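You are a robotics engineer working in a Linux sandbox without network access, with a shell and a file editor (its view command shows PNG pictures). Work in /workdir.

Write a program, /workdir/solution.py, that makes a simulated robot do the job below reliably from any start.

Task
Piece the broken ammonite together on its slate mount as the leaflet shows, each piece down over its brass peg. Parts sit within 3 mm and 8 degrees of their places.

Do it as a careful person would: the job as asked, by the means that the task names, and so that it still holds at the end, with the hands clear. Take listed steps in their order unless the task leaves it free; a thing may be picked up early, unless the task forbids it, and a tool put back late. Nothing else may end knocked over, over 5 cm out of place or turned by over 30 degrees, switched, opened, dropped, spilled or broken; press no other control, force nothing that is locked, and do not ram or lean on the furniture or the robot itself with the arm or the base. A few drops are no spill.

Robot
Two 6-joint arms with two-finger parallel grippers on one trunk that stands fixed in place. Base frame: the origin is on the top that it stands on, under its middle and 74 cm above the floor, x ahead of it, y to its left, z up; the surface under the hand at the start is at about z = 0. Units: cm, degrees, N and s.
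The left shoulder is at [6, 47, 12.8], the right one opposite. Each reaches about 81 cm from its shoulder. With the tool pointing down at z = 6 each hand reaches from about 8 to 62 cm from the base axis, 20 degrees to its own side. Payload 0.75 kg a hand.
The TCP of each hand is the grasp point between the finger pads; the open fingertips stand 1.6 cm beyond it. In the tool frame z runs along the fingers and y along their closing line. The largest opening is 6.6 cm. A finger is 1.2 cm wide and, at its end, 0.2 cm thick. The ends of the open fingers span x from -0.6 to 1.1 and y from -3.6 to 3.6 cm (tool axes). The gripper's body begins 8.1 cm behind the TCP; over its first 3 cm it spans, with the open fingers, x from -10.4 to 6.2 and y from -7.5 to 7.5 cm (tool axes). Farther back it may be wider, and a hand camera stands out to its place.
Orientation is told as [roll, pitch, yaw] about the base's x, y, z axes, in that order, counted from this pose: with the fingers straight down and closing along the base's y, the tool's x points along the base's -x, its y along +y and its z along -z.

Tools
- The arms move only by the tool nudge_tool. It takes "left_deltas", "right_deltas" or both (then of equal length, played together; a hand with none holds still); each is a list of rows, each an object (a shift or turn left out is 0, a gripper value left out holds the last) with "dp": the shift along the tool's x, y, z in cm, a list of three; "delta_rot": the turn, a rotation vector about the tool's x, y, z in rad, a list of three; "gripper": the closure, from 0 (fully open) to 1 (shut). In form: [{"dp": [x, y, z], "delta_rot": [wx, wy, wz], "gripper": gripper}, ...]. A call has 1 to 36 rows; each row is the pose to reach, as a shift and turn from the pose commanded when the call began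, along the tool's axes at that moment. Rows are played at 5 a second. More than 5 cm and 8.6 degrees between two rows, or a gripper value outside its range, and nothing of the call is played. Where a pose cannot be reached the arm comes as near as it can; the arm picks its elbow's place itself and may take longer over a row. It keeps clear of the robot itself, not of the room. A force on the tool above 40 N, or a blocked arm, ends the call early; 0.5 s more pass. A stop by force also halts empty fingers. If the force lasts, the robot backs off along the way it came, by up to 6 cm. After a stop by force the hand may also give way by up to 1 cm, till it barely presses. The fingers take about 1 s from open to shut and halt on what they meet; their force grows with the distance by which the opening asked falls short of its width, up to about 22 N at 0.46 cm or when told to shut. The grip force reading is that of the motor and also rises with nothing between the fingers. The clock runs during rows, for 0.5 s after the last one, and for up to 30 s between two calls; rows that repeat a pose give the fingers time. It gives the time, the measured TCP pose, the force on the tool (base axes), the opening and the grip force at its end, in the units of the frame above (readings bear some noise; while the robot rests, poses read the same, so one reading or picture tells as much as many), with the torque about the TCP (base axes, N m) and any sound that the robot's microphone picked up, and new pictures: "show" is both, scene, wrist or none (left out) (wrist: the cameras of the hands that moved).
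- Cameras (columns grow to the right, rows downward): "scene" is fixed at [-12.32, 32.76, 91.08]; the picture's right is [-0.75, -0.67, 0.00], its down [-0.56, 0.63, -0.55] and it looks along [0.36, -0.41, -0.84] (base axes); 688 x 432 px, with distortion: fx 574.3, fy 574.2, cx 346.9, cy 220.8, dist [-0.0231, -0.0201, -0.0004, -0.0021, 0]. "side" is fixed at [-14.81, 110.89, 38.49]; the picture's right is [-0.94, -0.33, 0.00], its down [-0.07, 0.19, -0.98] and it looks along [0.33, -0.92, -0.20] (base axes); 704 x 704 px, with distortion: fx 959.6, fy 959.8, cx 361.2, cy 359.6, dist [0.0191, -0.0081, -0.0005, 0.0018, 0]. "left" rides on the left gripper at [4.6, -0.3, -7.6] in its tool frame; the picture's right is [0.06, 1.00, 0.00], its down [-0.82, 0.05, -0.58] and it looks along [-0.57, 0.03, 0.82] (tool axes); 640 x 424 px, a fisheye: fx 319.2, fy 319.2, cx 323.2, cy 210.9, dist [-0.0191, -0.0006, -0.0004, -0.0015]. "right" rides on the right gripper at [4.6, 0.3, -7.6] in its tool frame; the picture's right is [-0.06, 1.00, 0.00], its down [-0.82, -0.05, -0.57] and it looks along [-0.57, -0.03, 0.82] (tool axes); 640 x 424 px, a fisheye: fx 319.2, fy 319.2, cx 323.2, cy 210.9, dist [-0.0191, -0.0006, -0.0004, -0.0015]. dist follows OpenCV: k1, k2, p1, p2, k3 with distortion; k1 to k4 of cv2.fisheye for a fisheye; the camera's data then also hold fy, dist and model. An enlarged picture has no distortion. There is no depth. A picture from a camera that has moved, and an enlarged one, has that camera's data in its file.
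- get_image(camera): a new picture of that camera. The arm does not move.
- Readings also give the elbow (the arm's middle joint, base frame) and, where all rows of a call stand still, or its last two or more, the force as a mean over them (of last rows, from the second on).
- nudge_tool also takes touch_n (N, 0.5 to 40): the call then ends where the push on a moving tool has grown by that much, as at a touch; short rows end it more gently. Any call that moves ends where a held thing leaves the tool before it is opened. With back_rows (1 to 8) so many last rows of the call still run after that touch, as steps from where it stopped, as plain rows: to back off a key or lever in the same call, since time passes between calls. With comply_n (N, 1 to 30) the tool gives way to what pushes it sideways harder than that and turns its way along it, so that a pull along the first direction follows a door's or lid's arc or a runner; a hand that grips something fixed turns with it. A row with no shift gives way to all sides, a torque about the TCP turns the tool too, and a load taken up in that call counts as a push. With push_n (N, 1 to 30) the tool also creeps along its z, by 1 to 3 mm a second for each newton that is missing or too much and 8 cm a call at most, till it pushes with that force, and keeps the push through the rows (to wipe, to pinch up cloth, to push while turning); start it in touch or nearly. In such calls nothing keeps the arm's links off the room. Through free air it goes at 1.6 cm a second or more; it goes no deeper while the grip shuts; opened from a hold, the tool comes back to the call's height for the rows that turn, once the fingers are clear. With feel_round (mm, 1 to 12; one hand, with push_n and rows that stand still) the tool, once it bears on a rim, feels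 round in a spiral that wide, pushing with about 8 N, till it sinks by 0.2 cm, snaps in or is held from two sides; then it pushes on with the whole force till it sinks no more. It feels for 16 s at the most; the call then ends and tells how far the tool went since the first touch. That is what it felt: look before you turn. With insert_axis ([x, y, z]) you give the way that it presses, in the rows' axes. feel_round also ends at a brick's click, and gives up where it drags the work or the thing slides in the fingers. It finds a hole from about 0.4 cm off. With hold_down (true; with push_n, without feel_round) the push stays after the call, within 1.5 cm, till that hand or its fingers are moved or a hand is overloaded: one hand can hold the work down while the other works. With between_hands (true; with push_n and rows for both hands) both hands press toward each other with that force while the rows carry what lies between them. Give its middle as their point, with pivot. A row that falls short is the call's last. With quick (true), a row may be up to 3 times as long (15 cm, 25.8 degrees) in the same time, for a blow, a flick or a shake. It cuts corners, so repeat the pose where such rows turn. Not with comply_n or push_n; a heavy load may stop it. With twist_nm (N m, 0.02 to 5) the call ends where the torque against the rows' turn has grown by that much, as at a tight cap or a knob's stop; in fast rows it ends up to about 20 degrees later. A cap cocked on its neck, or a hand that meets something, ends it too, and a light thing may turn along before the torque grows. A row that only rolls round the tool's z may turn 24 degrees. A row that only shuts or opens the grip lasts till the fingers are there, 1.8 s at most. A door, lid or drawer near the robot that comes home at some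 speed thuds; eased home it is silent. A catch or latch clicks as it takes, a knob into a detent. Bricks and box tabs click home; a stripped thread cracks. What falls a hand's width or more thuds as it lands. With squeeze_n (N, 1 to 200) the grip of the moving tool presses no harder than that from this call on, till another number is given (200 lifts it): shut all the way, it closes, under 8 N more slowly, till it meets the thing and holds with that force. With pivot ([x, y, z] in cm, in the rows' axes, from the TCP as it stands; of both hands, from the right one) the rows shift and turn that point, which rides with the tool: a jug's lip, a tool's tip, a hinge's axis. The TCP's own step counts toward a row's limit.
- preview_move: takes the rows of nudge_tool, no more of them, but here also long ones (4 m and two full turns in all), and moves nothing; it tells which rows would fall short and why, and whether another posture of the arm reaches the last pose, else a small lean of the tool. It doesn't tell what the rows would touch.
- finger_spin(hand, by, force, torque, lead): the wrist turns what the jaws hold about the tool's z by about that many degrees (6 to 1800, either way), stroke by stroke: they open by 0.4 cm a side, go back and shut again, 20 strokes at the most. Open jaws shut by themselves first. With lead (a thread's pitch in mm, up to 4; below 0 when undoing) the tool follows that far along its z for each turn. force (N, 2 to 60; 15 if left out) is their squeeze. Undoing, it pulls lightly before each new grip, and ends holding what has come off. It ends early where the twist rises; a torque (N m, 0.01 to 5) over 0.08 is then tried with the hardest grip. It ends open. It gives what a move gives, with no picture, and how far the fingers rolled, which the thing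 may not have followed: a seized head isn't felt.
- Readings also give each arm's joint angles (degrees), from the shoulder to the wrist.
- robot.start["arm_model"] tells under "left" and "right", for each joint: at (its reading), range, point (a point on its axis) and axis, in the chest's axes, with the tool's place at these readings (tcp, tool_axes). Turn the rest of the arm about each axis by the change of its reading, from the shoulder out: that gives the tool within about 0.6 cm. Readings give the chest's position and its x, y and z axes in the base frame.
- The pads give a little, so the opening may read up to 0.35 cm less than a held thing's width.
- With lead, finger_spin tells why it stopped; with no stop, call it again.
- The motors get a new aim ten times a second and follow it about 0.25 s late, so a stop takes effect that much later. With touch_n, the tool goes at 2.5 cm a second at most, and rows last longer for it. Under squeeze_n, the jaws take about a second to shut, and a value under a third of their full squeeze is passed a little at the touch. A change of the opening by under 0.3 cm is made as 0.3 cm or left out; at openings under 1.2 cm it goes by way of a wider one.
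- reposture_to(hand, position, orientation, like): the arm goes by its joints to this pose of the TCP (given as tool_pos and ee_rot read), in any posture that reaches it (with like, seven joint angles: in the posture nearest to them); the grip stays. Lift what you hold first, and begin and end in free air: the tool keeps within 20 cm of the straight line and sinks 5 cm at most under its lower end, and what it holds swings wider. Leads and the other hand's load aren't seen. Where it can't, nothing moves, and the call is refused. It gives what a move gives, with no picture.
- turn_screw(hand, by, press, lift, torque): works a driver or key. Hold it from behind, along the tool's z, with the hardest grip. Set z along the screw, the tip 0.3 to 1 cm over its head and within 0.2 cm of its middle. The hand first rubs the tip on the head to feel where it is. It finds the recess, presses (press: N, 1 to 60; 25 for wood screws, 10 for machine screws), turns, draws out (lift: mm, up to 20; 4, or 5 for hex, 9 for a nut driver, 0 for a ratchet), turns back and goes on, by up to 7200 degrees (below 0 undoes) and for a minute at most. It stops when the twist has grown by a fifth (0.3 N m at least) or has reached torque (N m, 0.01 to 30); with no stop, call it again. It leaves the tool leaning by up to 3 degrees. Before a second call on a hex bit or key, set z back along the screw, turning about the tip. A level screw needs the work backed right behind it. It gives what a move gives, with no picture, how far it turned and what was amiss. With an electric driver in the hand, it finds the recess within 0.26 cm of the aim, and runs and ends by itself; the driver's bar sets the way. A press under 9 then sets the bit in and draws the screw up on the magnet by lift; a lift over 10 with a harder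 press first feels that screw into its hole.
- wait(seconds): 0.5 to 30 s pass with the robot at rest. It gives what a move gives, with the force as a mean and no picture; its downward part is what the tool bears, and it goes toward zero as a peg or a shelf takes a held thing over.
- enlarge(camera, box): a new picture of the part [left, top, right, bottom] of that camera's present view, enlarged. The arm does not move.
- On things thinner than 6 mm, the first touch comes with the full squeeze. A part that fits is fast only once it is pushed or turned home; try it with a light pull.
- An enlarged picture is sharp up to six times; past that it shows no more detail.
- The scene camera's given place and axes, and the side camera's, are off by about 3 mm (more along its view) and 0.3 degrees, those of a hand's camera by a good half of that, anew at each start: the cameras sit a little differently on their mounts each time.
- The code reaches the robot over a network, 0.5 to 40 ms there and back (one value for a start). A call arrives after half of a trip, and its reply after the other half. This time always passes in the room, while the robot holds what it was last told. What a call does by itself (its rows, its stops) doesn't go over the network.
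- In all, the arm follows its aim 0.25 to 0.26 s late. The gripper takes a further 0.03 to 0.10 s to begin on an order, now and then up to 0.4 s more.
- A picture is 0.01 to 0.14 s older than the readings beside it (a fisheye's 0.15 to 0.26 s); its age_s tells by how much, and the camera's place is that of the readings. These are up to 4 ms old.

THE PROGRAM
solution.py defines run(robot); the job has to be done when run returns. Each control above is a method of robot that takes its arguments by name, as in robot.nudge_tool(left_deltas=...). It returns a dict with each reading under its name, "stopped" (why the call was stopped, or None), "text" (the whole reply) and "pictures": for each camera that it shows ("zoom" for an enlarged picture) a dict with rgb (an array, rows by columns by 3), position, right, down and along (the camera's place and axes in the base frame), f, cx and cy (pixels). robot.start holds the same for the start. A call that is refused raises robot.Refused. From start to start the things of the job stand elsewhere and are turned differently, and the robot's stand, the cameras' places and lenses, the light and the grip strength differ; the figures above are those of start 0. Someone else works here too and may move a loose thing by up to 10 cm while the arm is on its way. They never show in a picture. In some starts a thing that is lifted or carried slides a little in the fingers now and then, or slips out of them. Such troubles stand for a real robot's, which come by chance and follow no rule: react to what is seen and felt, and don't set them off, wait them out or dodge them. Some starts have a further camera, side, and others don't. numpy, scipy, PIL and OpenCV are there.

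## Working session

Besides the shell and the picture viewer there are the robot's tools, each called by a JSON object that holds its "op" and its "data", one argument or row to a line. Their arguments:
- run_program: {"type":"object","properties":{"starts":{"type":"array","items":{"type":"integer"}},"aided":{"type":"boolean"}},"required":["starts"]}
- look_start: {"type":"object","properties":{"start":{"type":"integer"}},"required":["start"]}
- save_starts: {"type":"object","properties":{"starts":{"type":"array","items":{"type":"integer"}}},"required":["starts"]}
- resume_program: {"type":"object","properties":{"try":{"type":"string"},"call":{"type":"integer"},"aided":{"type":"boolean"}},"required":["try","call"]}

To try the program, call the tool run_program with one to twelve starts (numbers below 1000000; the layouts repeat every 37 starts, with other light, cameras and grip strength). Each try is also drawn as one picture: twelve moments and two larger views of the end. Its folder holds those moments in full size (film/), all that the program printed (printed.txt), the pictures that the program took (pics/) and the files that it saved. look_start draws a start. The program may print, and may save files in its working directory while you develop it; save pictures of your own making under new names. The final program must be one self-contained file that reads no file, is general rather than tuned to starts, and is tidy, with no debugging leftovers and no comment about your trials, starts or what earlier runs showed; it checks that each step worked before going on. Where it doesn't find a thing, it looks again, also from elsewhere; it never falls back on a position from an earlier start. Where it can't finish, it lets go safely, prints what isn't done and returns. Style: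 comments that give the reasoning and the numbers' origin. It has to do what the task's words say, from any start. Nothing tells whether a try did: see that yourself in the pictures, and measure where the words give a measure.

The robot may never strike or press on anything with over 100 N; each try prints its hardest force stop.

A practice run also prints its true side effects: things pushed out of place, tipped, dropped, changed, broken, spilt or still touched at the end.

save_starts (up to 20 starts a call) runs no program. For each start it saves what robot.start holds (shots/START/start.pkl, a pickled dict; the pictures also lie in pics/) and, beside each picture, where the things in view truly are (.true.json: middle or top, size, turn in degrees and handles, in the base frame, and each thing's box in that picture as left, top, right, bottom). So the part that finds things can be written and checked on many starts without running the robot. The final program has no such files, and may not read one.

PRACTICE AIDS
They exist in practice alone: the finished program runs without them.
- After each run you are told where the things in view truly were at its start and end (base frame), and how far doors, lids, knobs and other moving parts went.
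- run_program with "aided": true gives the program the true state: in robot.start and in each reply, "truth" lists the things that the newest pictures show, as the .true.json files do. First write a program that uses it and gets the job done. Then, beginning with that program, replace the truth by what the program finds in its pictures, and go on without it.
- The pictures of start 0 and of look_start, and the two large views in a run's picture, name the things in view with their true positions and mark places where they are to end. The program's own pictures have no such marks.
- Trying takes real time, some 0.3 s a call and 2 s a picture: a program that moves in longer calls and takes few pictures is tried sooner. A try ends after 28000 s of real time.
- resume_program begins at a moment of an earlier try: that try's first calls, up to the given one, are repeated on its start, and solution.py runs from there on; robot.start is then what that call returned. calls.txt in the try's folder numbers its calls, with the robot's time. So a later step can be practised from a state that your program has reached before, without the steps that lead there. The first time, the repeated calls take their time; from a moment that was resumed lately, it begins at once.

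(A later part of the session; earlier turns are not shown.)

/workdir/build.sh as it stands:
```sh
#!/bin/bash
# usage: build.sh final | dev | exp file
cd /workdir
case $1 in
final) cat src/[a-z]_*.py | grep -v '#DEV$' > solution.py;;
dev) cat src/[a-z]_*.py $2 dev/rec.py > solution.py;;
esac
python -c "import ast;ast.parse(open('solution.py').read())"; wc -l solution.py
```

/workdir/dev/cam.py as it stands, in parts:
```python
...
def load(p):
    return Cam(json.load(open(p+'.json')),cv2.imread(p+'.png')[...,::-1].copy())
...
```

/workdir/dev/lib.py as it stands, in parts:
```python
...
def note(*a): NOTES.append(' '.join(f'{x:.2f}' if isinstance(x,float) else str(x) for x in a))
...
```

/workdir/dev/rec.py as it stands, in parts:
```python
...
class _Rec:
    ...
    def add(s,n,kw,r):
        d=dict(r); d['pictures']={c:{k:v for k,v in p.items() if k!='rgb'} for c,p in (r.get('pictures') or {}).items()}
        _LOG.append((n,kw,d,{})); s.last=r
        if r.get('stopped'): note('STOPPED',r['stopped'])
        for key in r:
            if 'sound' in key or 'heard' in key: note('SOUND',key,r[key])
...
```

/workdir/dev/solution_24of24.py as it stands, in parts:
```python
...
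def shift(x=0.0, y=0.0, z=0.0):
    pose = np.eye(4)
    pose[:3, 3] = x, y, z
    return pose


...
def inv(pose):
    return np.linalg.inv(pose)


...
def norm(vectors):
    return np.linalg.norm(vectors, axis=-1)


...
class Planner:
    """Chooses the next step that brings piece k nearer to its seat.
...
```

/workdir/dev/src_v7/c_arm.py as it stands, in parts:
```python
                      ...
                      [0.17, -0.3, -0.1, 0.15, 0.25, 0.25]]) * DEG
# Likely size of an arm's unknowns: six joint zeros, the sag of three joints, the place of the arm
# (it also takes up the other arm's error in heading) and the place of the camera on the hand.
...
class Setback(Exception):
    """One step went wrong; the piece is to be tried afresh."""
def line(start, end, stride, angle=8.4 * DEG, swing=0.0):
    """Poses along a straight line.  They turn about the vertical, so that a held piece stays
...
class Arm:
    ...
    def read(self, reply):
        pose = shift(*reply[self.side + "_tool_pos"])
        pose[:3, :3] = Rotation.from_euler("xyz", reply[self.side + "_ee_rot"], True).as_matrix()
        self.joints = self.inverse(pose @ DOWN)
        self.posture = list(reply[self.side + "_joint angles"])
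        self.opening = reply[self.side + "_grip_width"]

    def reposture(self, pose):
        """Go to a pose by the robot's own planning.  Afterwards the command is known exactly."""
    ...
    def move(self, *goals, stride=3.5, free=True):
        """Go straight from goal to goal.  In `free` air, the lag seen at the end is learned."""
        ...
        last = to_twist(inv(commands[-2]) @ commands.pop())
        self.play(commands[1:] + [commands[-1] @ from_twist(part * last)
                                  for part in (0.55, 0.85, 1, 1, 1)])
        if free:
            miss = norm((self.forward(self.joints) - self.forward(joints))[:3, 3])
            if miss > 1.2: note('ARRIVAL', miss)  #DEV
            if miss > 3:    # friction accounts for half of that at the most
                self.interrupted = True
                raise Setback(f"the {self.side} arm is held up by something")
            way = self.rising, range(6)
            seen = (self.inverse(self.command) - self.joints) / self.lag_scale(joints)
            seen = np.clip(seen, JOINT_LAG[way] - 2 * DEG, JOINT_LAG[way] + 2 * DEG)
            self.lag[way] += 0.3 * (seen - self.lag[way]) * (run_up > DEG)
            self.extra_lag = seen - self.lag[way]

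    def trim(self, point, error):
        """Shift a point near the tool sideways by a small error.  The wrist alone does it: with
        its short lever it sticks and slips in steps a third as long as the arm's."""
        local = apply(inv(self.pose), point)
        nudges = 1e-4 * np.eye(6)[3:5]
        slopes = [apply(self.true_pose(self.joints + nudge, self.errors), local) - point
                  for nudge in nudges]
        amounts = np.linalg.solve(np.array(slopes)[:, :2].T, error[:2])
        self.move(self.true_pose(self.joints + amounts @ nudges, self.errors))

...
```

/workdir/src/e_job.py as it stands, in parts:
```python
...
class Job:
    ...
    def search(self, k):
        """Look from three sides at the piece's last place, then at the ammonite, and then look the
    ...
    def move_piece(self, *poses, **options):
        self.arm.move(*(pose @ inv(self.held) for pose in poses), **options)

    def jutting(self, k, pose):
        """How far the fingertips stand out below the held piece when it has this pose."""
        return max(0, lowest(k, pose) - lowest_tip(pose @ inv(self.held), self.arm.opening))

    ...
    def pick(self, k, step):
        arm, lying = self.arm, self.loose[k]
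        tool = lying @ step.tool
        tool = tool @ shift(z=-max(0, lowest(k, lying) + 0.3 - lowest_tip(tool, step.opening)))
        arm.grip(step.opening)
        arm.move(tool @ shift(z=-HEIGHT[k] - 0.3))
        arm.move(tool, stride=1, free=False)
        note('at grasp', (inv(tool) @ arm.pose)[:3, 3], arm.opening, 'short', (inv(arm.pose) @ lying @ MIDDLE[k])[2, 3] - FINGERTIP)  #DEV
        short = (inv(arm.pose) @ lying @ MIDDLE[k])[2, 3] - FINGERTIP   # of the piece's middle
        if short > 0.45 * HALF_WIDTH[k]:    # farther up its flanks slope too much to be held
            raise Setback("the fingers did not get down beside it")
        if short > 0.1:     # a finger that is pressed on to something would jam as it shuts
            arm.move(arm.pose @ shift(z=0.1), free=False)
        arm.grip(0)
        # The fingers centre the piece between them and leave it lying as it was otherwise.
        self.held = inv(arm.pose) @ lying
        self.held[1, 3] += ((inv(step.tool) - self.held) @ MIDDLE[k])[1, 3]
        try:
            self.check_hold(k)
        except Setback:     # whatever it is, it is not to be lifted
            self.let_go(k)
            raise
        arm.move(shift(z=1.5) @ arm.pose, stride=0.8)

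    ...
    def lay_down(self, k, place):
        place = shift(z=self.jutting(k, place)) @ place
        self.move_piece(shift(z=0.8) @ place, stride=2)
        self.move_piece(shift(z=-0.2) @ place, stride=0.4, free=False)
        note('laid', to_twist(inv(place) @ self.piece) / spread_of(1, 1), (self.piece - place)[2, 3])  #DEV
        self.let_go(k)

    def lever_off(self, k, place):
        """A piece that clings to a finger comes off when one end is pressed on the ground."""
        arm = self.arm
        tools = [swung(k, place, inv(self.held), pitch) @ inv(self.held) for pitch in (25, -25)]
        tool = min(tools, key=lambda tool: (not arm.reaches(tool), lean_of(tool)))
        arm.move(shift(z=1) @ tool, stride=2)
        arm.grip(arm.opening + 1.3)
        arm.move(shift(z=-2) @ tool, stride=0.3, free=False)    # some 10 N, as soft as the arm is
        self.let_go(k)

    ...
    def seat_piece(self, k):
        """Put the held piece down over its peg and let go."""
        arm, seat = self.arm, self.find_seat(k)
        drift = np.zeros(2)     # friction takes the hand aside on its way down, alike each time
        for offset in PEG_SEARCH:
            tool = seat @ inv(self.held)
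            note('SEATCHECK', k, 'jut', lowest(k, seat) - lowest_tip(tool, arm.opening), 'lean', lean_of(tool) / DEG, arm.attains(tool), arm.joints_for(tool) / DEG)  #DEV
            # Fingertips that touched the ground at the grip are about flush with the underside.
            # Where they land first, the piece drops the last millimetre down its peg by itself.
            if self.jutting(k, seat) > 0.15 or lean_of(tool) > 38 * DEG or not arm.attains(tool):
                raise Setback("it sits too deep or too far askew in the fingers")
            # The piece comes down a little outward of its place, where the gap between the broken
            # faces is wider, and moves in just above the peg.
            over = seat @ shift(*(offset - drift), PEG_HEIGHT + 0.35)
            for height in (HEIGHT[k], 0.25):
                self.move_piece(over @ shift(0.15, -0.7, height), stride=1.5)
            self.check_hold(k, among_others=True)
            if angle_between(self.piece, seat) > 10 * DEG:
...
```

```bash
cd /workdir && python - <<'E'
import glob,re,numpy as np
J=[];rows=[]
for f in sorted(glob.glob('runs/032*/notes.txt')):
    j=None
    for l in open(f):
        m=re.search(r'SEATCHECK (\d) jut (\S+)',l)
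        if m:k,j=int(m[1]),float(m[2]);J.append(j)
        m=re.search(r'\] down \[(.*?)\]',l)
        if m: rows.append((j,float(m[1].split()[2])))
J=np.array(J);print(len(J),np.percentile(J,[5,25,50,75,90,95,100]).round(2),np.sort(J[J>.15]))
rows=np.array(rows)
for lo,hi in((-1,0),(0,.05),(.05,.1),(.1,.151)):
    m=(rows[:,0]>lo)&(rows[:,0]<=hi);print(lo,hi,np.sort(rows[m,1]))
E
grep -h -B5 "clings\|held up" runs/032*/notes.txt | cut -c1-120
```

```text
90 [-0.03  0.06  0.11  0.17  0.2   0.27  0.37] [0.16 0.16 0.16 0.17 0.17 0.18 0.18 0.18 0.18 0.19 0.19 0.19 0.19 0.19
 0.19 0.19 0.2  0.2  0.21 0.22 0.24 0.3  0.3  0.32 0.36 0.37]
-1 0 [-0.03  0.03  0.04  0.06  0.07  0.08  0.1   0.14]
0 0.05 [0.01 0.04 0.04 0.05 0.06 0.07 0.07 0.07 0.07 0.29 0.55 0.58]
0.05 0.1 [-0.03  0.    0.01  0.01  0.02  0.03  0.04  0.05  0.05  0.05  0.06  0.07
  0.08  0.08  0.09  0.09  0.12  0.12  0.13  0.19  0.24  0.45]
0.1 0.151 [-0.    0.    0.02  0.04  0.04  0.04  0.05  0.05  0.05  0.06  0.06  0.09
  0.15  0.16  0.19  0.48  0.69  0.69]
[66] in hand 2.04 [-0.01  0.    0.01  0.03  0.05  0.01] 0.99 0.99
[67] over [-0.03  0.05  1.15 -0.02 -0.02  0.06]
[68] down [ 0.01 -0.05  0.05  0.05 -0.41  0.26]
[69] in hand 2.04 [ 0.01 -0.    0.    0.    0.02 -0.16] 0.91 0.91
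[72] ARRIVAL 3.16
[72] SETBACK piece 1 the left arm is held up by something
--
[183] in hand 2.58 [ 0.   -0.01  0.01 -0.04 -0.12 -0.13] 0.98 0.98
[184] over [-0.02  0.13  1.17  0.16 -0.24  0.09]
[185] over [-0.06 -0.02  1.19 -0.44 -0.23  0.09]
[186] down [ 0.03 -0.02  0.07 -0.56 -0.14  0.33]
[187] in hand 2.58 [-0.01  0.    0.01  0.04  0.05 -0.07] 0.95 0.95
[191] SETBACK piece 4 it clings to a finger
--
[69] over [ 0.09  0.26  1.26  0.32 -0.01  0.13]
[70] over [-0.15 -0.18  1.12 -0.86  0.48  0.1 ]
[71] over [-0.02  0.09  1.29 -0.17  0.23  0.02]
[72] down [-0.06 -0.01  0.12 -0.09 -0.01  0.39]
[73] in hand 2.07 [-0.02 -0.01  0.03 -0.04 -0.07  0.43] 0.80 0.87
[77] SETBACK piece 1 it clings to a finger
```

```bash
cd /workdir && python - <<'E'
def sub(p,*pairs):
    s=open(p).read()
    for a,b in pairs:
        assert s.count(a)==1,(p,a,s.count(a))
        s=s.replace(a,b)
    open(p,'w').write(s)
sub('src/c_arm.py',
('''# Likely size of an arm's unknowns''','''# Near its shoulder an arm presses 50 N harder for each cm that it is sent too far, and a stop takes
# 0.25 s.  So a hand that may meet something creeps, by this many cm a row.  Going down through free
# air, friction makes the upward force read up to 5 N; well over that is a touch.
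CREEP, TOUCH = 0.5, 8
# Likely size of an arm's unknowns'''),
('''        self.opening = reply[self.side + "_grip_width"]
''','''        self.opening = reply[self.side + "_grip_width"]
        self.push = reply[self.side + "_wrist_force"][2]
'''),
('''                raise Setback(f"the {self.side} arm is held up by something")
''','''                raise Setback(f"the {self.side} arm is held up by something")
        if free and self.push < TOUCH:
'''),
('''    def trim(self, point, error):''','''    def lower(self, goal, force):
        """Go down to the goal bit by bit, but only until the tool bears with this force."""
        for pose in line(self.pose, goal, 0.6):
            if self.push < force:
                self.move(pose, stride=CREEP, free=False)

    def trim(self, point, error):'''))
sub('src/e_job.py',
('arm.move(tool, stride=1, free=False)','arm.move(tool, stride=CREEP, free=False)'),
('''        self.move_piece(shift(z=0.8) @ place, stride=2)
        self.move_piece(shift(z=-0.2) @ place, stride=0.4, free=False)
''','''        self.move_piece(shift(z=2) @ place, stride=CREEP)   # it may hang lower than it did
        self.arm.lower(shift(z=-0.2) @ place @ inv(self.held), TOUCH)
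'''),
('''        arm.move(shift(z=1) @ tool, stride=2)
''','''        arm.move(shift(z=1) @ tool, stride=CREEP)
'''),
('''        arm.move(shift(z=-2) @ tool, stride=0.3, free=False)    # some 10 N, as soft as the arm is
''','''        arm.lower(shift(z=-2) @ tool, 2 * TOUCH)
'''),
('self.jutting(k, seat) > 0.15','self.jutting(k, seat) > 0.2'),
("(self.piece - place)[2, 3])  #DEV","(self.piece - place)[2, 3], self.arm.push)  #DEV"))
E
cat > dev/exp8.py <<'E'

# ---- exp8: put-backs that meet the ground early; grips that land on the piece; levering off
_done8 = set()
_seat8, _pick8, _place8 = Job.seat_piece, Job.pick, Planner.place_for
def _seat(self, k):
    if k in (1, 2, 4, 8) and ('s', k) not in _done8:
        _done8.add(('s', k)); self.clinging = k == 4
        raise Setback('INJECTED put-back')
    return _seat8(self, k)
def _place(self, grip):
    return shift(z=-1.4 * (self.k != 4)) @ _place8(self, grip)
def _pick(self, k, step):
    if k in (2, 5) and ('p', k) not in _done8:
        _done8.add(('p', k))
        tool = self.loose[k] @ step.tool
        note('INJECTED miss at reach', norm(tool[:2, 3] - self.arm.shoulder[:2]))
        self.loose[k] = shift(*tool[:2, 1] * (step.opening / 2 + 0.1)) @ self.loose[k]
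    return _pick8(self, k, step)
Job.seat_piece, Job.pick, Planner.place_for = _seat, _pick, _place
E
./build.sh dev dev/exp8.py
```

```text
1695 solution.py
```

{"op": "run_program", "data": {
  "starts": [234,237,223,227],
  "aided": true
}}

```text
start 234: the program ran to its end; ended at 1481 s after 603 calls; force stops 2, the hardest at 50 N; side effects: none; picture: runs/033_start234/film.png
truly, at the start (base frame, cm): slate mount middle [34.2, -11.4, 1.8], turned -89.0 degrees; ammonite piece middle [42.2, -41.6, 2.8], turned 20.0 degrees; ammonite piece middle [45.3, 23.5, 2.7], turned 123.0 degrees; ammonite piece middle [31.7, 7.4, 2.5], turned 8.0 degrees; ammonite piece middle [20.8, -32.0, 2.4], turned -51.0 degrees; ammonite piece middle [39.6, -31.3, 2.2], turned 29.0 degrees; ammonite piece middle [41.8, 9.1, 2.1], turned 133.0 degrees; ammonite piece middle [25.8, -44.7, 2.0], turned -30.0 degrees; ammonite piece middle [29.0, 20.2, 1.9], turned 176.0 degrees; ammonite piece middle [36.1, 16.4, 1.8], turned 155.0 degrees; fossil board middle [33.5, 16.5, 0.4], turned -90.0 degrees; fossil board middle [33.5, -38.5, 0.4], turned -90.0 degrees; ammonite leaflet middle [60.1, -7.8, 13.3], turned -95.0 degrees
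truly, at the end (base frame, cm): slate mount middle [34.2, -11.4, 1.8], turned -89.0 degrees; ammonite piece middle [28.4, -15.9, 3.6], turned 130.0 degrees; ammonite piece middle [27.3, -8.1, 3.5], turned 78.0 degrees; ammonite piece middle [32.1, -2.9, 3.3], turned 25.0 degrees; ammonite piece middle [38.5, -3.5, 3.2], turned -28.0 degrees; ammonite piece middle [41.5, -8.3, 3.0], turned -79.0 degrees; ammonite piece middle [39.8, -13.2, 2.9], turned -130.0 degrees; ammonite piece middle [35.5, -14.7, 2.8], turned 178.0 degrees; ammonite piece middle [32.0, -12.5, 2.7], turned 125.0 degrees; ammonite piece middle [31.6, -8.6, 2.6], turned 75.0 degrees; fossil board middle [33.5, -38.5, 0.4], turned -90.0 degrees; duster middle [29.7, -64.6, 2.3], its own corners [[35.3, -63.7, 0.1], [30.1, -73.4, 0.8], [25.6, -73.2, 0.1], [31.3, -53.8, 0.9]], 19% lying open; fossil board middle [33.5, 16.5, 0.4], turned -90.0 degrees
piece 2: INJECTED put-back
piece 3: the right arm stopped: stopped in row 5 (right hand): the force on the tool passed its limit at 50 N (the readings are from after the stop); the commanded pose is now the measured one
piece 3: INJECTED put-back
piece 5: INJECTED put-back
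piece 6: the right arm stopped: stopped in row 7 (right hand): the force on the tool passed its limit at 47 N (the readings are from after the stop); the commanded pose is now the measured one
piece 9: INJECTED put-back
All nine pieces sit on their pegs.
calls 604 pics 194 cpu 266

start 237: the program ran to its end; ended at 1035 s after 491 calls; force stops 2, the hardest at 62 N; side effects: none; picture: runs/033_start237/film.png
truly, at the start (base frame, cm): slate mount middle [34.0, -4.9, 1.8], turned -4.0 degrees; ammonite piece middle [46.0, -39.7, 2.8], turned -161.0 degrees; ammonite piece middle [44.3, 26.6, 2.7], turned 173.0 degrees; ammonite piece middle [26.1, 17.4, 2.5], turned -110.0 degrees; ammonite piece middle [26.3, -21.1, 1.9], turned -175.0 degrees; ammonite piece middle [42.8, -27.9, 2.2], turned 39.0 degrees; ammonite piece middle [40.5, 16.4, 2.1], turned -95.0 degrees; ammonite piece middle [12.6, -23.3, 1.2], turned -116.0 degrees; ammonite piece middle [26.7, 27.7, 1.9], turned 160.0 degrees; ammonite piece middle [34.5, 16.6, 1.8], turned -75.0 degrees; fossil board middle [33.5, 21.5, 0.4], turned -90.0 degrees; fossil board middle [33.5, -33.5, 0.4], turned -90.0 degrees; ammonite leaflet middle [61.1, 0.9, 13.3], turned -88.0 degrees
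truly, at the end (base frame, cm): slate mount middle [34.0, -4.9, 1.8], turned -4.0 degrees; ammonite piece middle [38.0, -10.9, 3.6], turned -146.0 degrees; ammonite piece middle [30.2, -11.5, 3.5], turned 163.0 degrees; ammonite piece middle [25.4, -6.2, 3.3], turned 111.0 degrees; ammonite piece middle [26.6, 0.0, 3.2], turned 58.0 degrees; ammonite piece middle [31.7, 2.6, 3.0], turned 6.0 degrees; ammonite piece middle [36.4, 0.6, 2.9], turned -47.0 degrees; ammonite piece middle [37.5, -4.0, 2.8], turned -98.0 degrees; ammonite piece middle [34.9, -7.1, 2.7], turned -150.0 degrees; ammonite piece middle [31.1, -7.2, 2.6], turned 161.0 degrees; duster middle [29.7, -59.6, 2.3], its own corners [[35.3, -58.7, 0.1], [30.0, -68.4, 0.8], [25.6, -68.2, 0.1], [31.3, -48.8, 0.9]], 19% lying open; fossil board middle [33.5, -33.5, 0.4], turned -90.0 degrees; fossil board middle [33.5, 21.5, 0.4], turned -90.0 degrees
piece 2: INJECTED put-back
piece 3: the right arm stopped: stopped in row 7 (right hand): the force on the tool passed its limit at 62 N (the readings are from after the stop); the commanded pose is now the measured one
piece 3: INJECTED put-back
piece 5: INJECTED put-back
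piece 6: the right arm stopped: stopped in row 6 (right hand): the force on the tool passed its limit at 46 N (the readings are from after the stop); the commanded pose is now the measured one
piece 9: INJECTED put-back
All nine pieces sit on their pegs.
calls 492 pics 142 cpu 45

start 223: the program ran to its end; ended at 1292 s after 592 calls; force stops 0; side effects: none; picture: runs/033_start223/film.png
truly, at the start (base frame, cm): slate mount middle [32.5, -6.0, 1.8], turned -90.0 degrees; ammonite piece middle [39.0, -39.3, 2.8], turned -15.0 degrees; ammonite piece middle [39.8, 26.0, 2.7], turned 6.0 degrees; ammonite piece middle [26.0, 18.4, 2.5], turned -114.0 degrees; ammonite piece middle [17.2, -27.4, 1.6], turned -44.0 degrees; ammonite piece middle [36.6, -29.4, 2.2], turned -127.0 degrees; ammonite piece middle [39.9, 12.8, 2.1], turned 103.0 degrees; ammonite piece middle [26.2, -40.5, 2.0], turned -30.0 degrees; ammonite piece middle [27.4, 28.7, 1.9], turned 156.0 degrees; ammonite piece middle [34.3, 17.0, 1.8], turned -79.0 degrees; ammonite leaflet middle [59.9, -2.0, 13.3], turned -88.0 degrees; fossil board middle [33.7, 22.0, 0.4], turned -94.0 degrees; fossil board middle [33.9, -34.3, 0.4], turned -90.0 degrees
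truly, at the end (base frame, cm): slate mount middle [32.5, -6.0, 1.8], turned -90.0 degrees; ammonite piece middle [26.7, -10.4, 3.6], turned 128.0 degrees; ammonite piece middle [25.7, -2.7, 3.5], turned 76.0 degrees; ammonite piece middle [30.6, 2.4, 3.3], turned 23.0 degrees; ammonite piece middle [36.9, 1.8, 3.2], turned -27.0 degrees; ammonite piece middle [39.9, -3.1, 3.0], turned -80.0 degrees; ammonite piece middle [38.1, -8.0, 2.9], turned -131.0 degrees; ammonite piece middle [33.7, -9.3, 2.8], turned 177.0 degrees; ammonite piece middle [30.3, -6.9, 2.7], turned 125.0 degrees; ammonite piece middle [30.0, -3.2, 2.6], turned 72.0 degrees; duster middle [29.7, -59.6, 2.3], its own corners [[35.3, -58.7, 0.1], [30.1, -68.4, 0.8], [25.6, -68.2, 0.1], [31.3, -48.8, 0.9]], 19% lying open; fossil board middle [34.0, -34.3, 0.4], turned -90.0 degrees; fossil board middle [33.7, 22.0, 0.4], turned -94.0 degrees
piece 2: INJECTED put-back
piece 3: what the fingers hold does not look like it
piece 3: INJECTED put-back
piece 5: INJECTED put-back
piece 6: the right arm stopped: out of reach
piece 6: the right arm stopped: out of reach
piece 9: INJECTED put-back
All nine pieces sit on their pegs.
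calls 593 pics 164 cpu 66

start 227: the program ran to its end; ended at 1213 s after 539 calls; force stops 1, the hardest at 56 N; side effects: none; picture: runs/033_start227/film.png
truly, at the start (base frame, cm): slate mount middle [32.5, -1.0, 1.8], turned -90.0 degrees; ammonite piece middle [43.0, -32.9, 2.8], turned 33.0 degrees; ammonite piece middle [45.1, 33.9, 2.7], turned -84.0 degrees; ammonite piece middle [34.6, 29.5, 2.5], turned 68.0 degrees; ammonite piece middle [13.4, -18.9, 1.6], turned 100.0 degrees; ammonite piece middle [29.5, -24.0, 2.2], turned 65.0 degrees; ammonite piece middle [44.7, 17.9, 2.1], turned 98.0 degrees; ammonite piece middle [25.8, -34.7, 2.0], turned -30.0 degrees; ammonite piece middle [26.5, 22.9, 1.9], turned -44.0 degrees; ammonite piece middle [37.1, 16.5, 1.8], turned -122.0 degrees; fossil board middle [33.5, 26.5, 0.4], turned -90.0 degrees; fossil board middle [33.5, -28.5, 0.4], turned -90.0 degrees; ammonite leaflet middle [59.5, -1.2, 13.3], turned -87.0 degrees
truly, at the end (base frame, cm): slate mount middle [32.5, -1.0, 1.8], turned -90.0 degrees; ammonite piece middle [26.7, -5.5, 3.6], turned 129.0 degrees; ammonite piece middle [25.7, 2.4, 3.5], turned 77.0 degrees; ammonite piece middle [30.5, 7.4, 3.3], turned 24.0 degrees; ammonite piece middle [36.9, 6.8, 3.2], turned -28.0 degrees; ammonite piece middle [39.9, 1.8, 3.0], turned -79.0 degrees; ammonite piece middle [38.1, -3.0, 2.9], turned -132.0 degrees; ammonite piece middle [33.7, -4.4, 2.8], turned 176.0 degrees; ammonite piece middle [30.2, -2.0, 2.7], turned 125.0 degrees; ammonite piece middle [30.0, 1.8, 2.6], turned 72.0 degrees; duster middle [29.7, -54.6, 2.3], its own corners [[35.3, -53.7, 0.1], [30.1, -63.4, 0.8], [25.6, -63.2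, 0.1], [31.3, -43.8, 0.9]], 19% lying open; fossil board middle [33.5, -28.5, 0.4], turned -90.0 degrees; fossil board middle [33.5, 26.5, 0.4], turned -90.0 degrees
piece 2: INJECTED put-back
piece 3: what the fingers hold does not look like it
piece 3: INJECTED put-back
piece 5: INJECTED put-back
piece 6: the right arm stopped: stopped in row 8 (right hand): the force on the tool passed its limit at 56 N (the readings are from after the stop); the commanded pose is now the measured one
piece 9: INJECTED put-back
All nine pieces sit on their pegs.
calls 540 pics 156 cpu 116
```

```bash
cd /workdir; grep -h -A2 "INJECTED put-back" runs/033*/notes.txt | grep laid | cut -c1-90; grep -B4 "out of reach" runs/033_start223/notes.txt | cut -c1-150; python - <<'E'
import pickle,glob,numpy as np
np.set_printoptions(precision=1,suppress=True,linewidth=200)
for f in sorted(glob.glob('runs/02[4-8]*/log.pkl')+glob.glob('runs/03*/log.pkl')):
    L=pickle.load(open(f,'rb'))
    for i,(n,kw,d,_) in enumerate(L):
        if 'out of reach' in d.get('text',''):
            s='left' if 'left_deltas' in kw else 'right'
            print(f,i,len(kw[s+'_deltas']),[l for l in d['text'].split('\n') if 'reach' in l][0][:330])
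            for j in(i-1,i):
                while s+'_tool_pos' not in L[j][2]: j-=1
                e=L[j][2];print('    ',e[s+'_tool_pos'],e[s+'_ee_rot'],e[s+'_joint angles'])
E
```

```text
[92] laid [ 0.04 -0.06  1.35 -0.24 -0.44 -0.02] 1.35 23.50
[203] laid [-0.27 -0.11  1.37  0.03  0.26 -0.17] 1.37 18.70
[548] laid [-0.14 -0.03  1.32 -0.23  0.45  0.33] 1.32 18.60
[91] laid [ 0.08 -0.05  1.38  0.04 -0.09 -0.07] 1.38 19.00
[180] laid [-0.07 -0.01  1.32 -0.37  0.13  0.1 ] 1.32 24.30
[496] laid [-0.09  0.03  1.33 -0.17  0.25 -0.07] 1.33 13.80
[107] laid [ 0.13 -0.18  1.36 -0.43 -0.47 -0.28] 1.36 18.00
[229] laid [-0.1   0.    1.26 -0.26  0.55  0.39] 1.26 23.90
[562] laid [-0.18 -0.09  1.37  0.09  0.46  0.16] 1.37 16.20
[114] laid [-0.02  0.24  1.41 -0.09  0.01  0.33] 1.41 12.20
[189] laid [ 0.48 -0.01  0.69  0.05 -0.96  0.26] 0.76 26.10
[447] laid [ 0.02  0.05  1.34  0.23 -0.07  0.14] 1.34 13.10
[389] sits 4 [ 0.11 -0.07  0.22  0.3   0.93 -0.59] 0.93
[389] PLAN 5 right lean 23.38 opening 5.20 seat
[394] sight 5 1.00 [ 17.51 -26.84   0.07] tilt 0.08 roll 0.05 moved 0.29
[394] INJECTED miss at reach 22.64
[397] SETBACK piece 6 the right arm stopped: out of reach
--
[405] inspect 4 0 2218
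[411] sight 5 0.84 [ 15.43 -25.02  -0.02] tilt 0.05 roll -0.03 moved 6.40
[411] PLAN 5 right lean 24.05 opening 5.20 seat
[416] sight 5 0.95 [ 15.44 -25.04   0.1 ] tilt 0.06 roll 0.01 moved 0.14
[419] SETBACK piece 6 the right arm stopped: out of reach
runs/024_start170/log.pkl 277 9 left hand out of reach, approached as far as the arm can: row 1 (row 1: joint 5 at its end (1 is at the shoulder); short by 1.0 cm and 1.0 degrees)
     [20.59, 0.95, 12.56] [3.8, 26.7, -63.4] [72.3, 53.9, 0.0, 27.2, 0.3, 126.0, 8.1]
     [20.61, 0.91, 13.04] [3.7, 26.1, -63.5] [72.3, 53.3, 0.0, 27.1, 0.3, 126.0, 8.1]
runs/025_start183/log.pkl 338 16 left hand out of reach, approached as far as the arm can: row 3 (row 3: the arm would meet the robot's body; short by 0.9 cm and 0.0 degrees)
     [27.66, 35.63, 3.16] [5.5, -68.2, 7.6] [77.1, 14.3, 0.0, 160.1, -87.2, 68.4, 171.7]
     [27.19, 35.81, 3.42] [6.1, -68.5, 7.3] [78.6, 13.6, 0.0, 160.4, -85.1, 68.9, 171.1]
runs/025_start183/log.pkl 339 11 left hand out of reach, approached as far as the arm can: row 1 (row 1: the arm would meet the robot's body; short by 0.6 cm and 1.0 degrees)
     [27.19, 35.81, 3.42] [6.1, -68.5, 7.3] [78.6, 13.6, 0.0, 160.4, -85.1, 68.9, 171.1]
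     [27.18, 35.8, 3.43] [6.0, -68.5, 7.4] [78.7, 13.5, 0.0, 160.5, -85.1, 68.9, 171.1]
runs/025_start183/log.pkl 340 11 left hand out of reach, approached as far as the arm can: row 1 (row 1: the arm would meet the robot's body; short by 0.5 cm and 1.0 degrees)
     [27.18, 35.8, 3.43] [6.0, -68.5, 7.4] [78.7, 13.5, 0.0, 160.5, -85.1, 68.9, 171.1]
     [27.18, 35.81, 3.43] [6.0, -68.5, 7.4] [78.7, 13.5, 0.0, 160.5, -85.1, 68.9, 171.2]
runs/025_start183/log.pkl 341 11 left hand out of reach, approached as far as the arm can: row 1 (row 1: the arm would meet the robot's body; short by 0.6 cm and 1.0 degrees)
     [27.18, 35.81, 3.43] [6.0, -68.5, 7.4] [78.7, 13.5, 0.0, 160.5, -85.1, 68.9, 171.2]
     [27.18, 35.81, 3.44] [6.0, -68.5, 7.4] [78.7, 13.5, 0.0, 160.5, -85.1, 69.0, 171.2]
runs/025_start183/log.pkl 342 36 left hand out of reach, approached as far as the arm can: row 1 (row 1: the arm would meet the robot's body; short by 0.5 cm and 1.0 degrees)
     [27.18, 35.81, 3.44] [6.0, -68.5, 7.4] [78.7, 13.5, 0.0, 160.5, -85.1, 69.0, 171.2]
     [27.18, 35.82, 3.44] [5.9, -68.5, 7.5] [78.7, 13.5, 0.0, 160.5, -85.1, 69.0, 171.2]
runs/025_start183/log.pkl 343 36 left hand out of reach, approached as far as the arm can: row 1 (row 1: the arm would meet the robot's body; short by 0.4 cm and 0.0 degrees)
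     [27.18, 35.82, 3.44] [5.9, -68.5, 7.5] [78.7, 13.5, 0.0, 160.5, -85.1, 69.0, 171.2]
     [27.17, 35.81, 3.45] [5.8, -68.5, 7.5] [78.7, 13.5, 0.0, 160.5, -85.1, 69.0, 171.2]
runs/025_start183/log.pkl 344 36 left hand out of reach, approached as far as the arm can: row 1 (row 1: the arm would meet the robot's body; short by 0.5 cm and 0.0 degrees)
     [27.17, 35.81, 3.45] [5.8, -68.5, 7.5] [78.7, 13.5, 0.0, 160.5, -85.1, 69.0, 171.2]
     [27.17, 35.79, 3.46] [5.7, -68.5, 7.6] [78.8, 13.4, 0.0, 160.5, -85.2, 69.0, 171.3]
runs/025_start186/log.pkl 242 9 left hand out of reach, approached as far as the arm can: row 5 (row 5: the arm would meet the robot's body; short by 0.5 cm and 1.0 degrees)
     [24.59, 28.39, 7.55] [-7.6, -58.5, -32.7] [51.2, -26.7, 0.0, 171.1, -159.8, 24.2, 171.0]
     [25.2, 28.45, 3.7] [8.9, -58.8, -50.9] [50.2, -5.3, 0.0, 172.9, -168.5, 46.9, 171.7]
runs/025_start186/log.pkl 246 9 left hand out of reach, approached as far as the arm can: row 5 (row 5: the arm would meet the robot's body; short by 0.6 cm and 1.0 degrees)
     [24.88, 28.34, 8.09] [-7.6, -59.8, -32.3] [51.3, -27.4, 0.0, 170.9, -158.6, 24.6, 169.8]
     [25.14, 28.3, 3.86] [8.6, -59.5, -50.9] [50.5, -5.1, 0.0, 173.0, -168.9, 47.9, 172.2]
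runs/025_start186/log.pkl 250 8 left hand out of reach, approached as far as the arm can: row 4 (row 4: the arm would meet the robot's body; short by 0.6 cm and 1.0 degrees)
     [24.94, 28.47, 8.17] [-7.3, -59.8, -32.6] [50.8, -27.9, 0.0, 170.9, -159.0, 24.0, 169.7]
     [25.01, 28.19, 3.96] [8.7, -59.9, -51.6] [50.5, -4.9, 0.0, 173.2, -169.6, 48.7, 172.5]
runs/025_start186/log.pkl 254 9 left hand out of reach, approached as far as the arm can: row 5 (row 5: the arm would meet the robot's body; short by 0.4 cm and 1.0 degrees)
     [25.06, 28.54, 8.06] [-6.9, -59.6, -32.3] [51.2, -27.5, 0.0, 170.7, -156.7, 24.4, 168.1]
     [24.82, 28.03, 3.93] [7.6, -59.7, -51.1] [50.4, -5.4, 0.0, 173.1, -170.6, 47.8, 173.2]
runs/025_start186/log.pkl 255 6 left hand out of reach, approached as far as the arm can: row 4 (row 4: the arm would meet the robot's body; short by 0.4 cm and 2.0 degrees)
     [24.82, 28.03, 3.93] [7.6, -59.7, -51.1] [50.4, -5.4, 0.0, 173.1, -170.6, 47.8, 173.2]
     [24.89, 28.1, 3.9] [8.9, -59.5, -52.1] [50.8, -5.4, 0.0, 173.1, -169.6, 47.8, 172.2]
runs/025_start186/log.pkl 256 5 left hand out of reach, approached as far as the arm can: row 3 (row 3: the arm would meet the robot's body; short by 0.3 cm and 1.0 degrees)
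     [24.89, 28.1, 3.9] [8.9, -59.5, -52.1] [50.8, -5.4, 0.0, 173.1, -169.6, 47.8, 172.2]
     [24.83, 28.11, 3.84] [8.9, -59.4, -52.3] [50.8, -5.3, 0.0, 173.1, -169.8, 47.8, 172.3]
runs/027_start193/log.pkl 182 9 left hand out of reach, approached as far as the arm can: row 1 (row 1: the arm would meet the robot's body; short by 0.3 cm and 0.0 degrees)
     [17.63, -5.65, 5.66] [53.5, 5.8, -74.2] [93.4, 59.2, 0.0, 41.6, -49.1, 101.9, 15.8]
     [17.64, -5.64, 5.64] [53.6, 5.8, -74.2] [93.4, 59.2, 0.0, 41.6, -49.1, 101.9, 15.8]
runs/027_start193/log.pkl 219 7 left hand out of reach, approached as far as the arm can: row 3 (row 3: the arm would meet the robot's body; short by 0.7 cm and 0.0 degrees)
     [17.39, -5.57, 9.21] [54.9, 7.2, -74.8] [93.9, 57.8, 0.0, 38.2, -51.2, 106.0, 10.5]
     [17.55, -5.7, 7.08] [55.1, 6.8, -74.4] [93.8, 59.5, 0.0, 39.0, -50.8, 104.3, 13.0]
runs/027_start193/log.pkl 257 7 left hand out of reach, approached as far as the arm can: row 1 (row 1: the arm would meet the robot's body; short by 0.4 cm and 0.0 degrees)
     [17.18, -5.6, 9.76] [53.5, 4.9, -74.9] [94.0, 55.5, 0.0, 40.8, -50.0, 104.2, 12.9]
     [17.2, -5.59, 8.85] [53.8, 5.5, -74.8] [94.0, 56.4, 0.0, 40.9, -50.0, 104.0, 13.3]
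runs/033_start223/log.pkl 397 12 right hand out of reach, approached as far as the arm can: row 9 (row 9: the arm would meet the robot's body; short by 0.3 cm and 0.0 degrees)
     [16.42, -31.42, 4.79] [0.2, -21.1, 123.8] [33.8, -21.4, 0.0, 151.9, 26.7, 52.9, -107.1]
     [16.03, -30.27, 2.41] [-0.5, -21.8, 123.9] [36.9, -16.0, 0.0, 154.1, 31.6, 44.8, -110.2]
runs/033_start223/log.pkl 419 11 right hand out of reach, approached as far as the arm can: row 2 (row 2: the arm would meet the robot's body; short by 0.5 cm and 0.0 degrees)
     [14.07, -27.58, 5.3] [3.7, 24.5, -123.5] [79.6, -31.3, 0.0, 158.4, -23.5, 33.7, -138.7]
     [14.23, -27.49, 4.91] [3.7, 24.5, -123.3] [79.0, -30.2, 0.0, 158.7, -24.1, 32.2, -138.6]
```

```bash
cd /workdir && ./build.sh final && awk 'length>100' solution.py | wc -l && grep -n -E "#DEV|truth|note\(|keep\(|INJECT|open\(" solution.py; diff dev/solution_24of24.py solution.py; cp solution.py dev/solution_v8.py; ls runs/030_start1012/film | tr '\n' ' '
```

```text
1620 solution.py
0
589a590,593
> # Near its shoulder an arm presses 50 N harder for each cm that it is sent too far, and a stop takes
> # 0.25 s.  So a hand that may meet something creeps, by this many cm a row.  Going down through free
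> # air, friction makes the upward force read up to 5 N; well over that is a touch.
> CREEP, TOUCH = 0.5, 8
689a694
>         self.push = reply[self.side + "_wrist_force"][2]
768a774
>         if free and self.push < TOUCH:
774a781,786
>     def lower(self, goal, force):
>         """Go down to the goal bit by bit, but only until the tool bears with this force."""
>         for pose in line(self.pose, goal, 0.6):
>             if self.push < force:
>                 self.move(pose, stride=CREEP, free=False)
> 
1383c1395
<         arm.move(tool, stride=1, free=False)
---
>         arm.move(tool, stride=CREEP, free=False)
1421,1422c1433,1434
<         self.move_piece(shift(z=0.8) @ place, stride=2)
<         self.move_piece(shift(z=-0.2) @ place, stride=0.4, free=False)
---
>         self.move_piece(shift(z=2) @ place, stride=CREEP)   # it may hang lower than it did
>         self.arm.lower(shift(z=-0.2) @ place @ inv(self.held), TOUCH)
1430c1442
<         arm.move(shift(z=1) @ tool, stride=2)
---
>         arm.move(shift(z=1) @ tool, stride=CREEP)
1432c1444
<         arm.move(shift(z=-2) @ tool, stride=0.3, free=False)    # some 10 N, as soft as the arm is
---
>         arm.lower(shift(z=-2) @ tool, 2 * TOUCH)
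1476,1477c1488,1491
<             if self.jutting(k, seat) > 0 or lean_of(tool) > 38 * DEG or not arm.attains(tool):
<                 raise Setback("it has slid too far in the fingers")
---
>             # Fingertips that touched the ground at the grip are about flush with the underside.
>             # Where they land first, the piece drops the last millimetre down its peg by itself.
>             if self.jutting(k, seat) > 0.2 or lean_of(tool) > 38 * DEG or not arm.attains(tool):
>                 raise Setback("it sits too deep or too far askew in the fingers")
00_0s.png 01_40s.png 02_67s.png 03_112s.png 04_173s.png 05_214s.png 06_304s.png 07_379s.png 08_563s.png 09_784s.png 10_871s.png 11_1011s.png 
```

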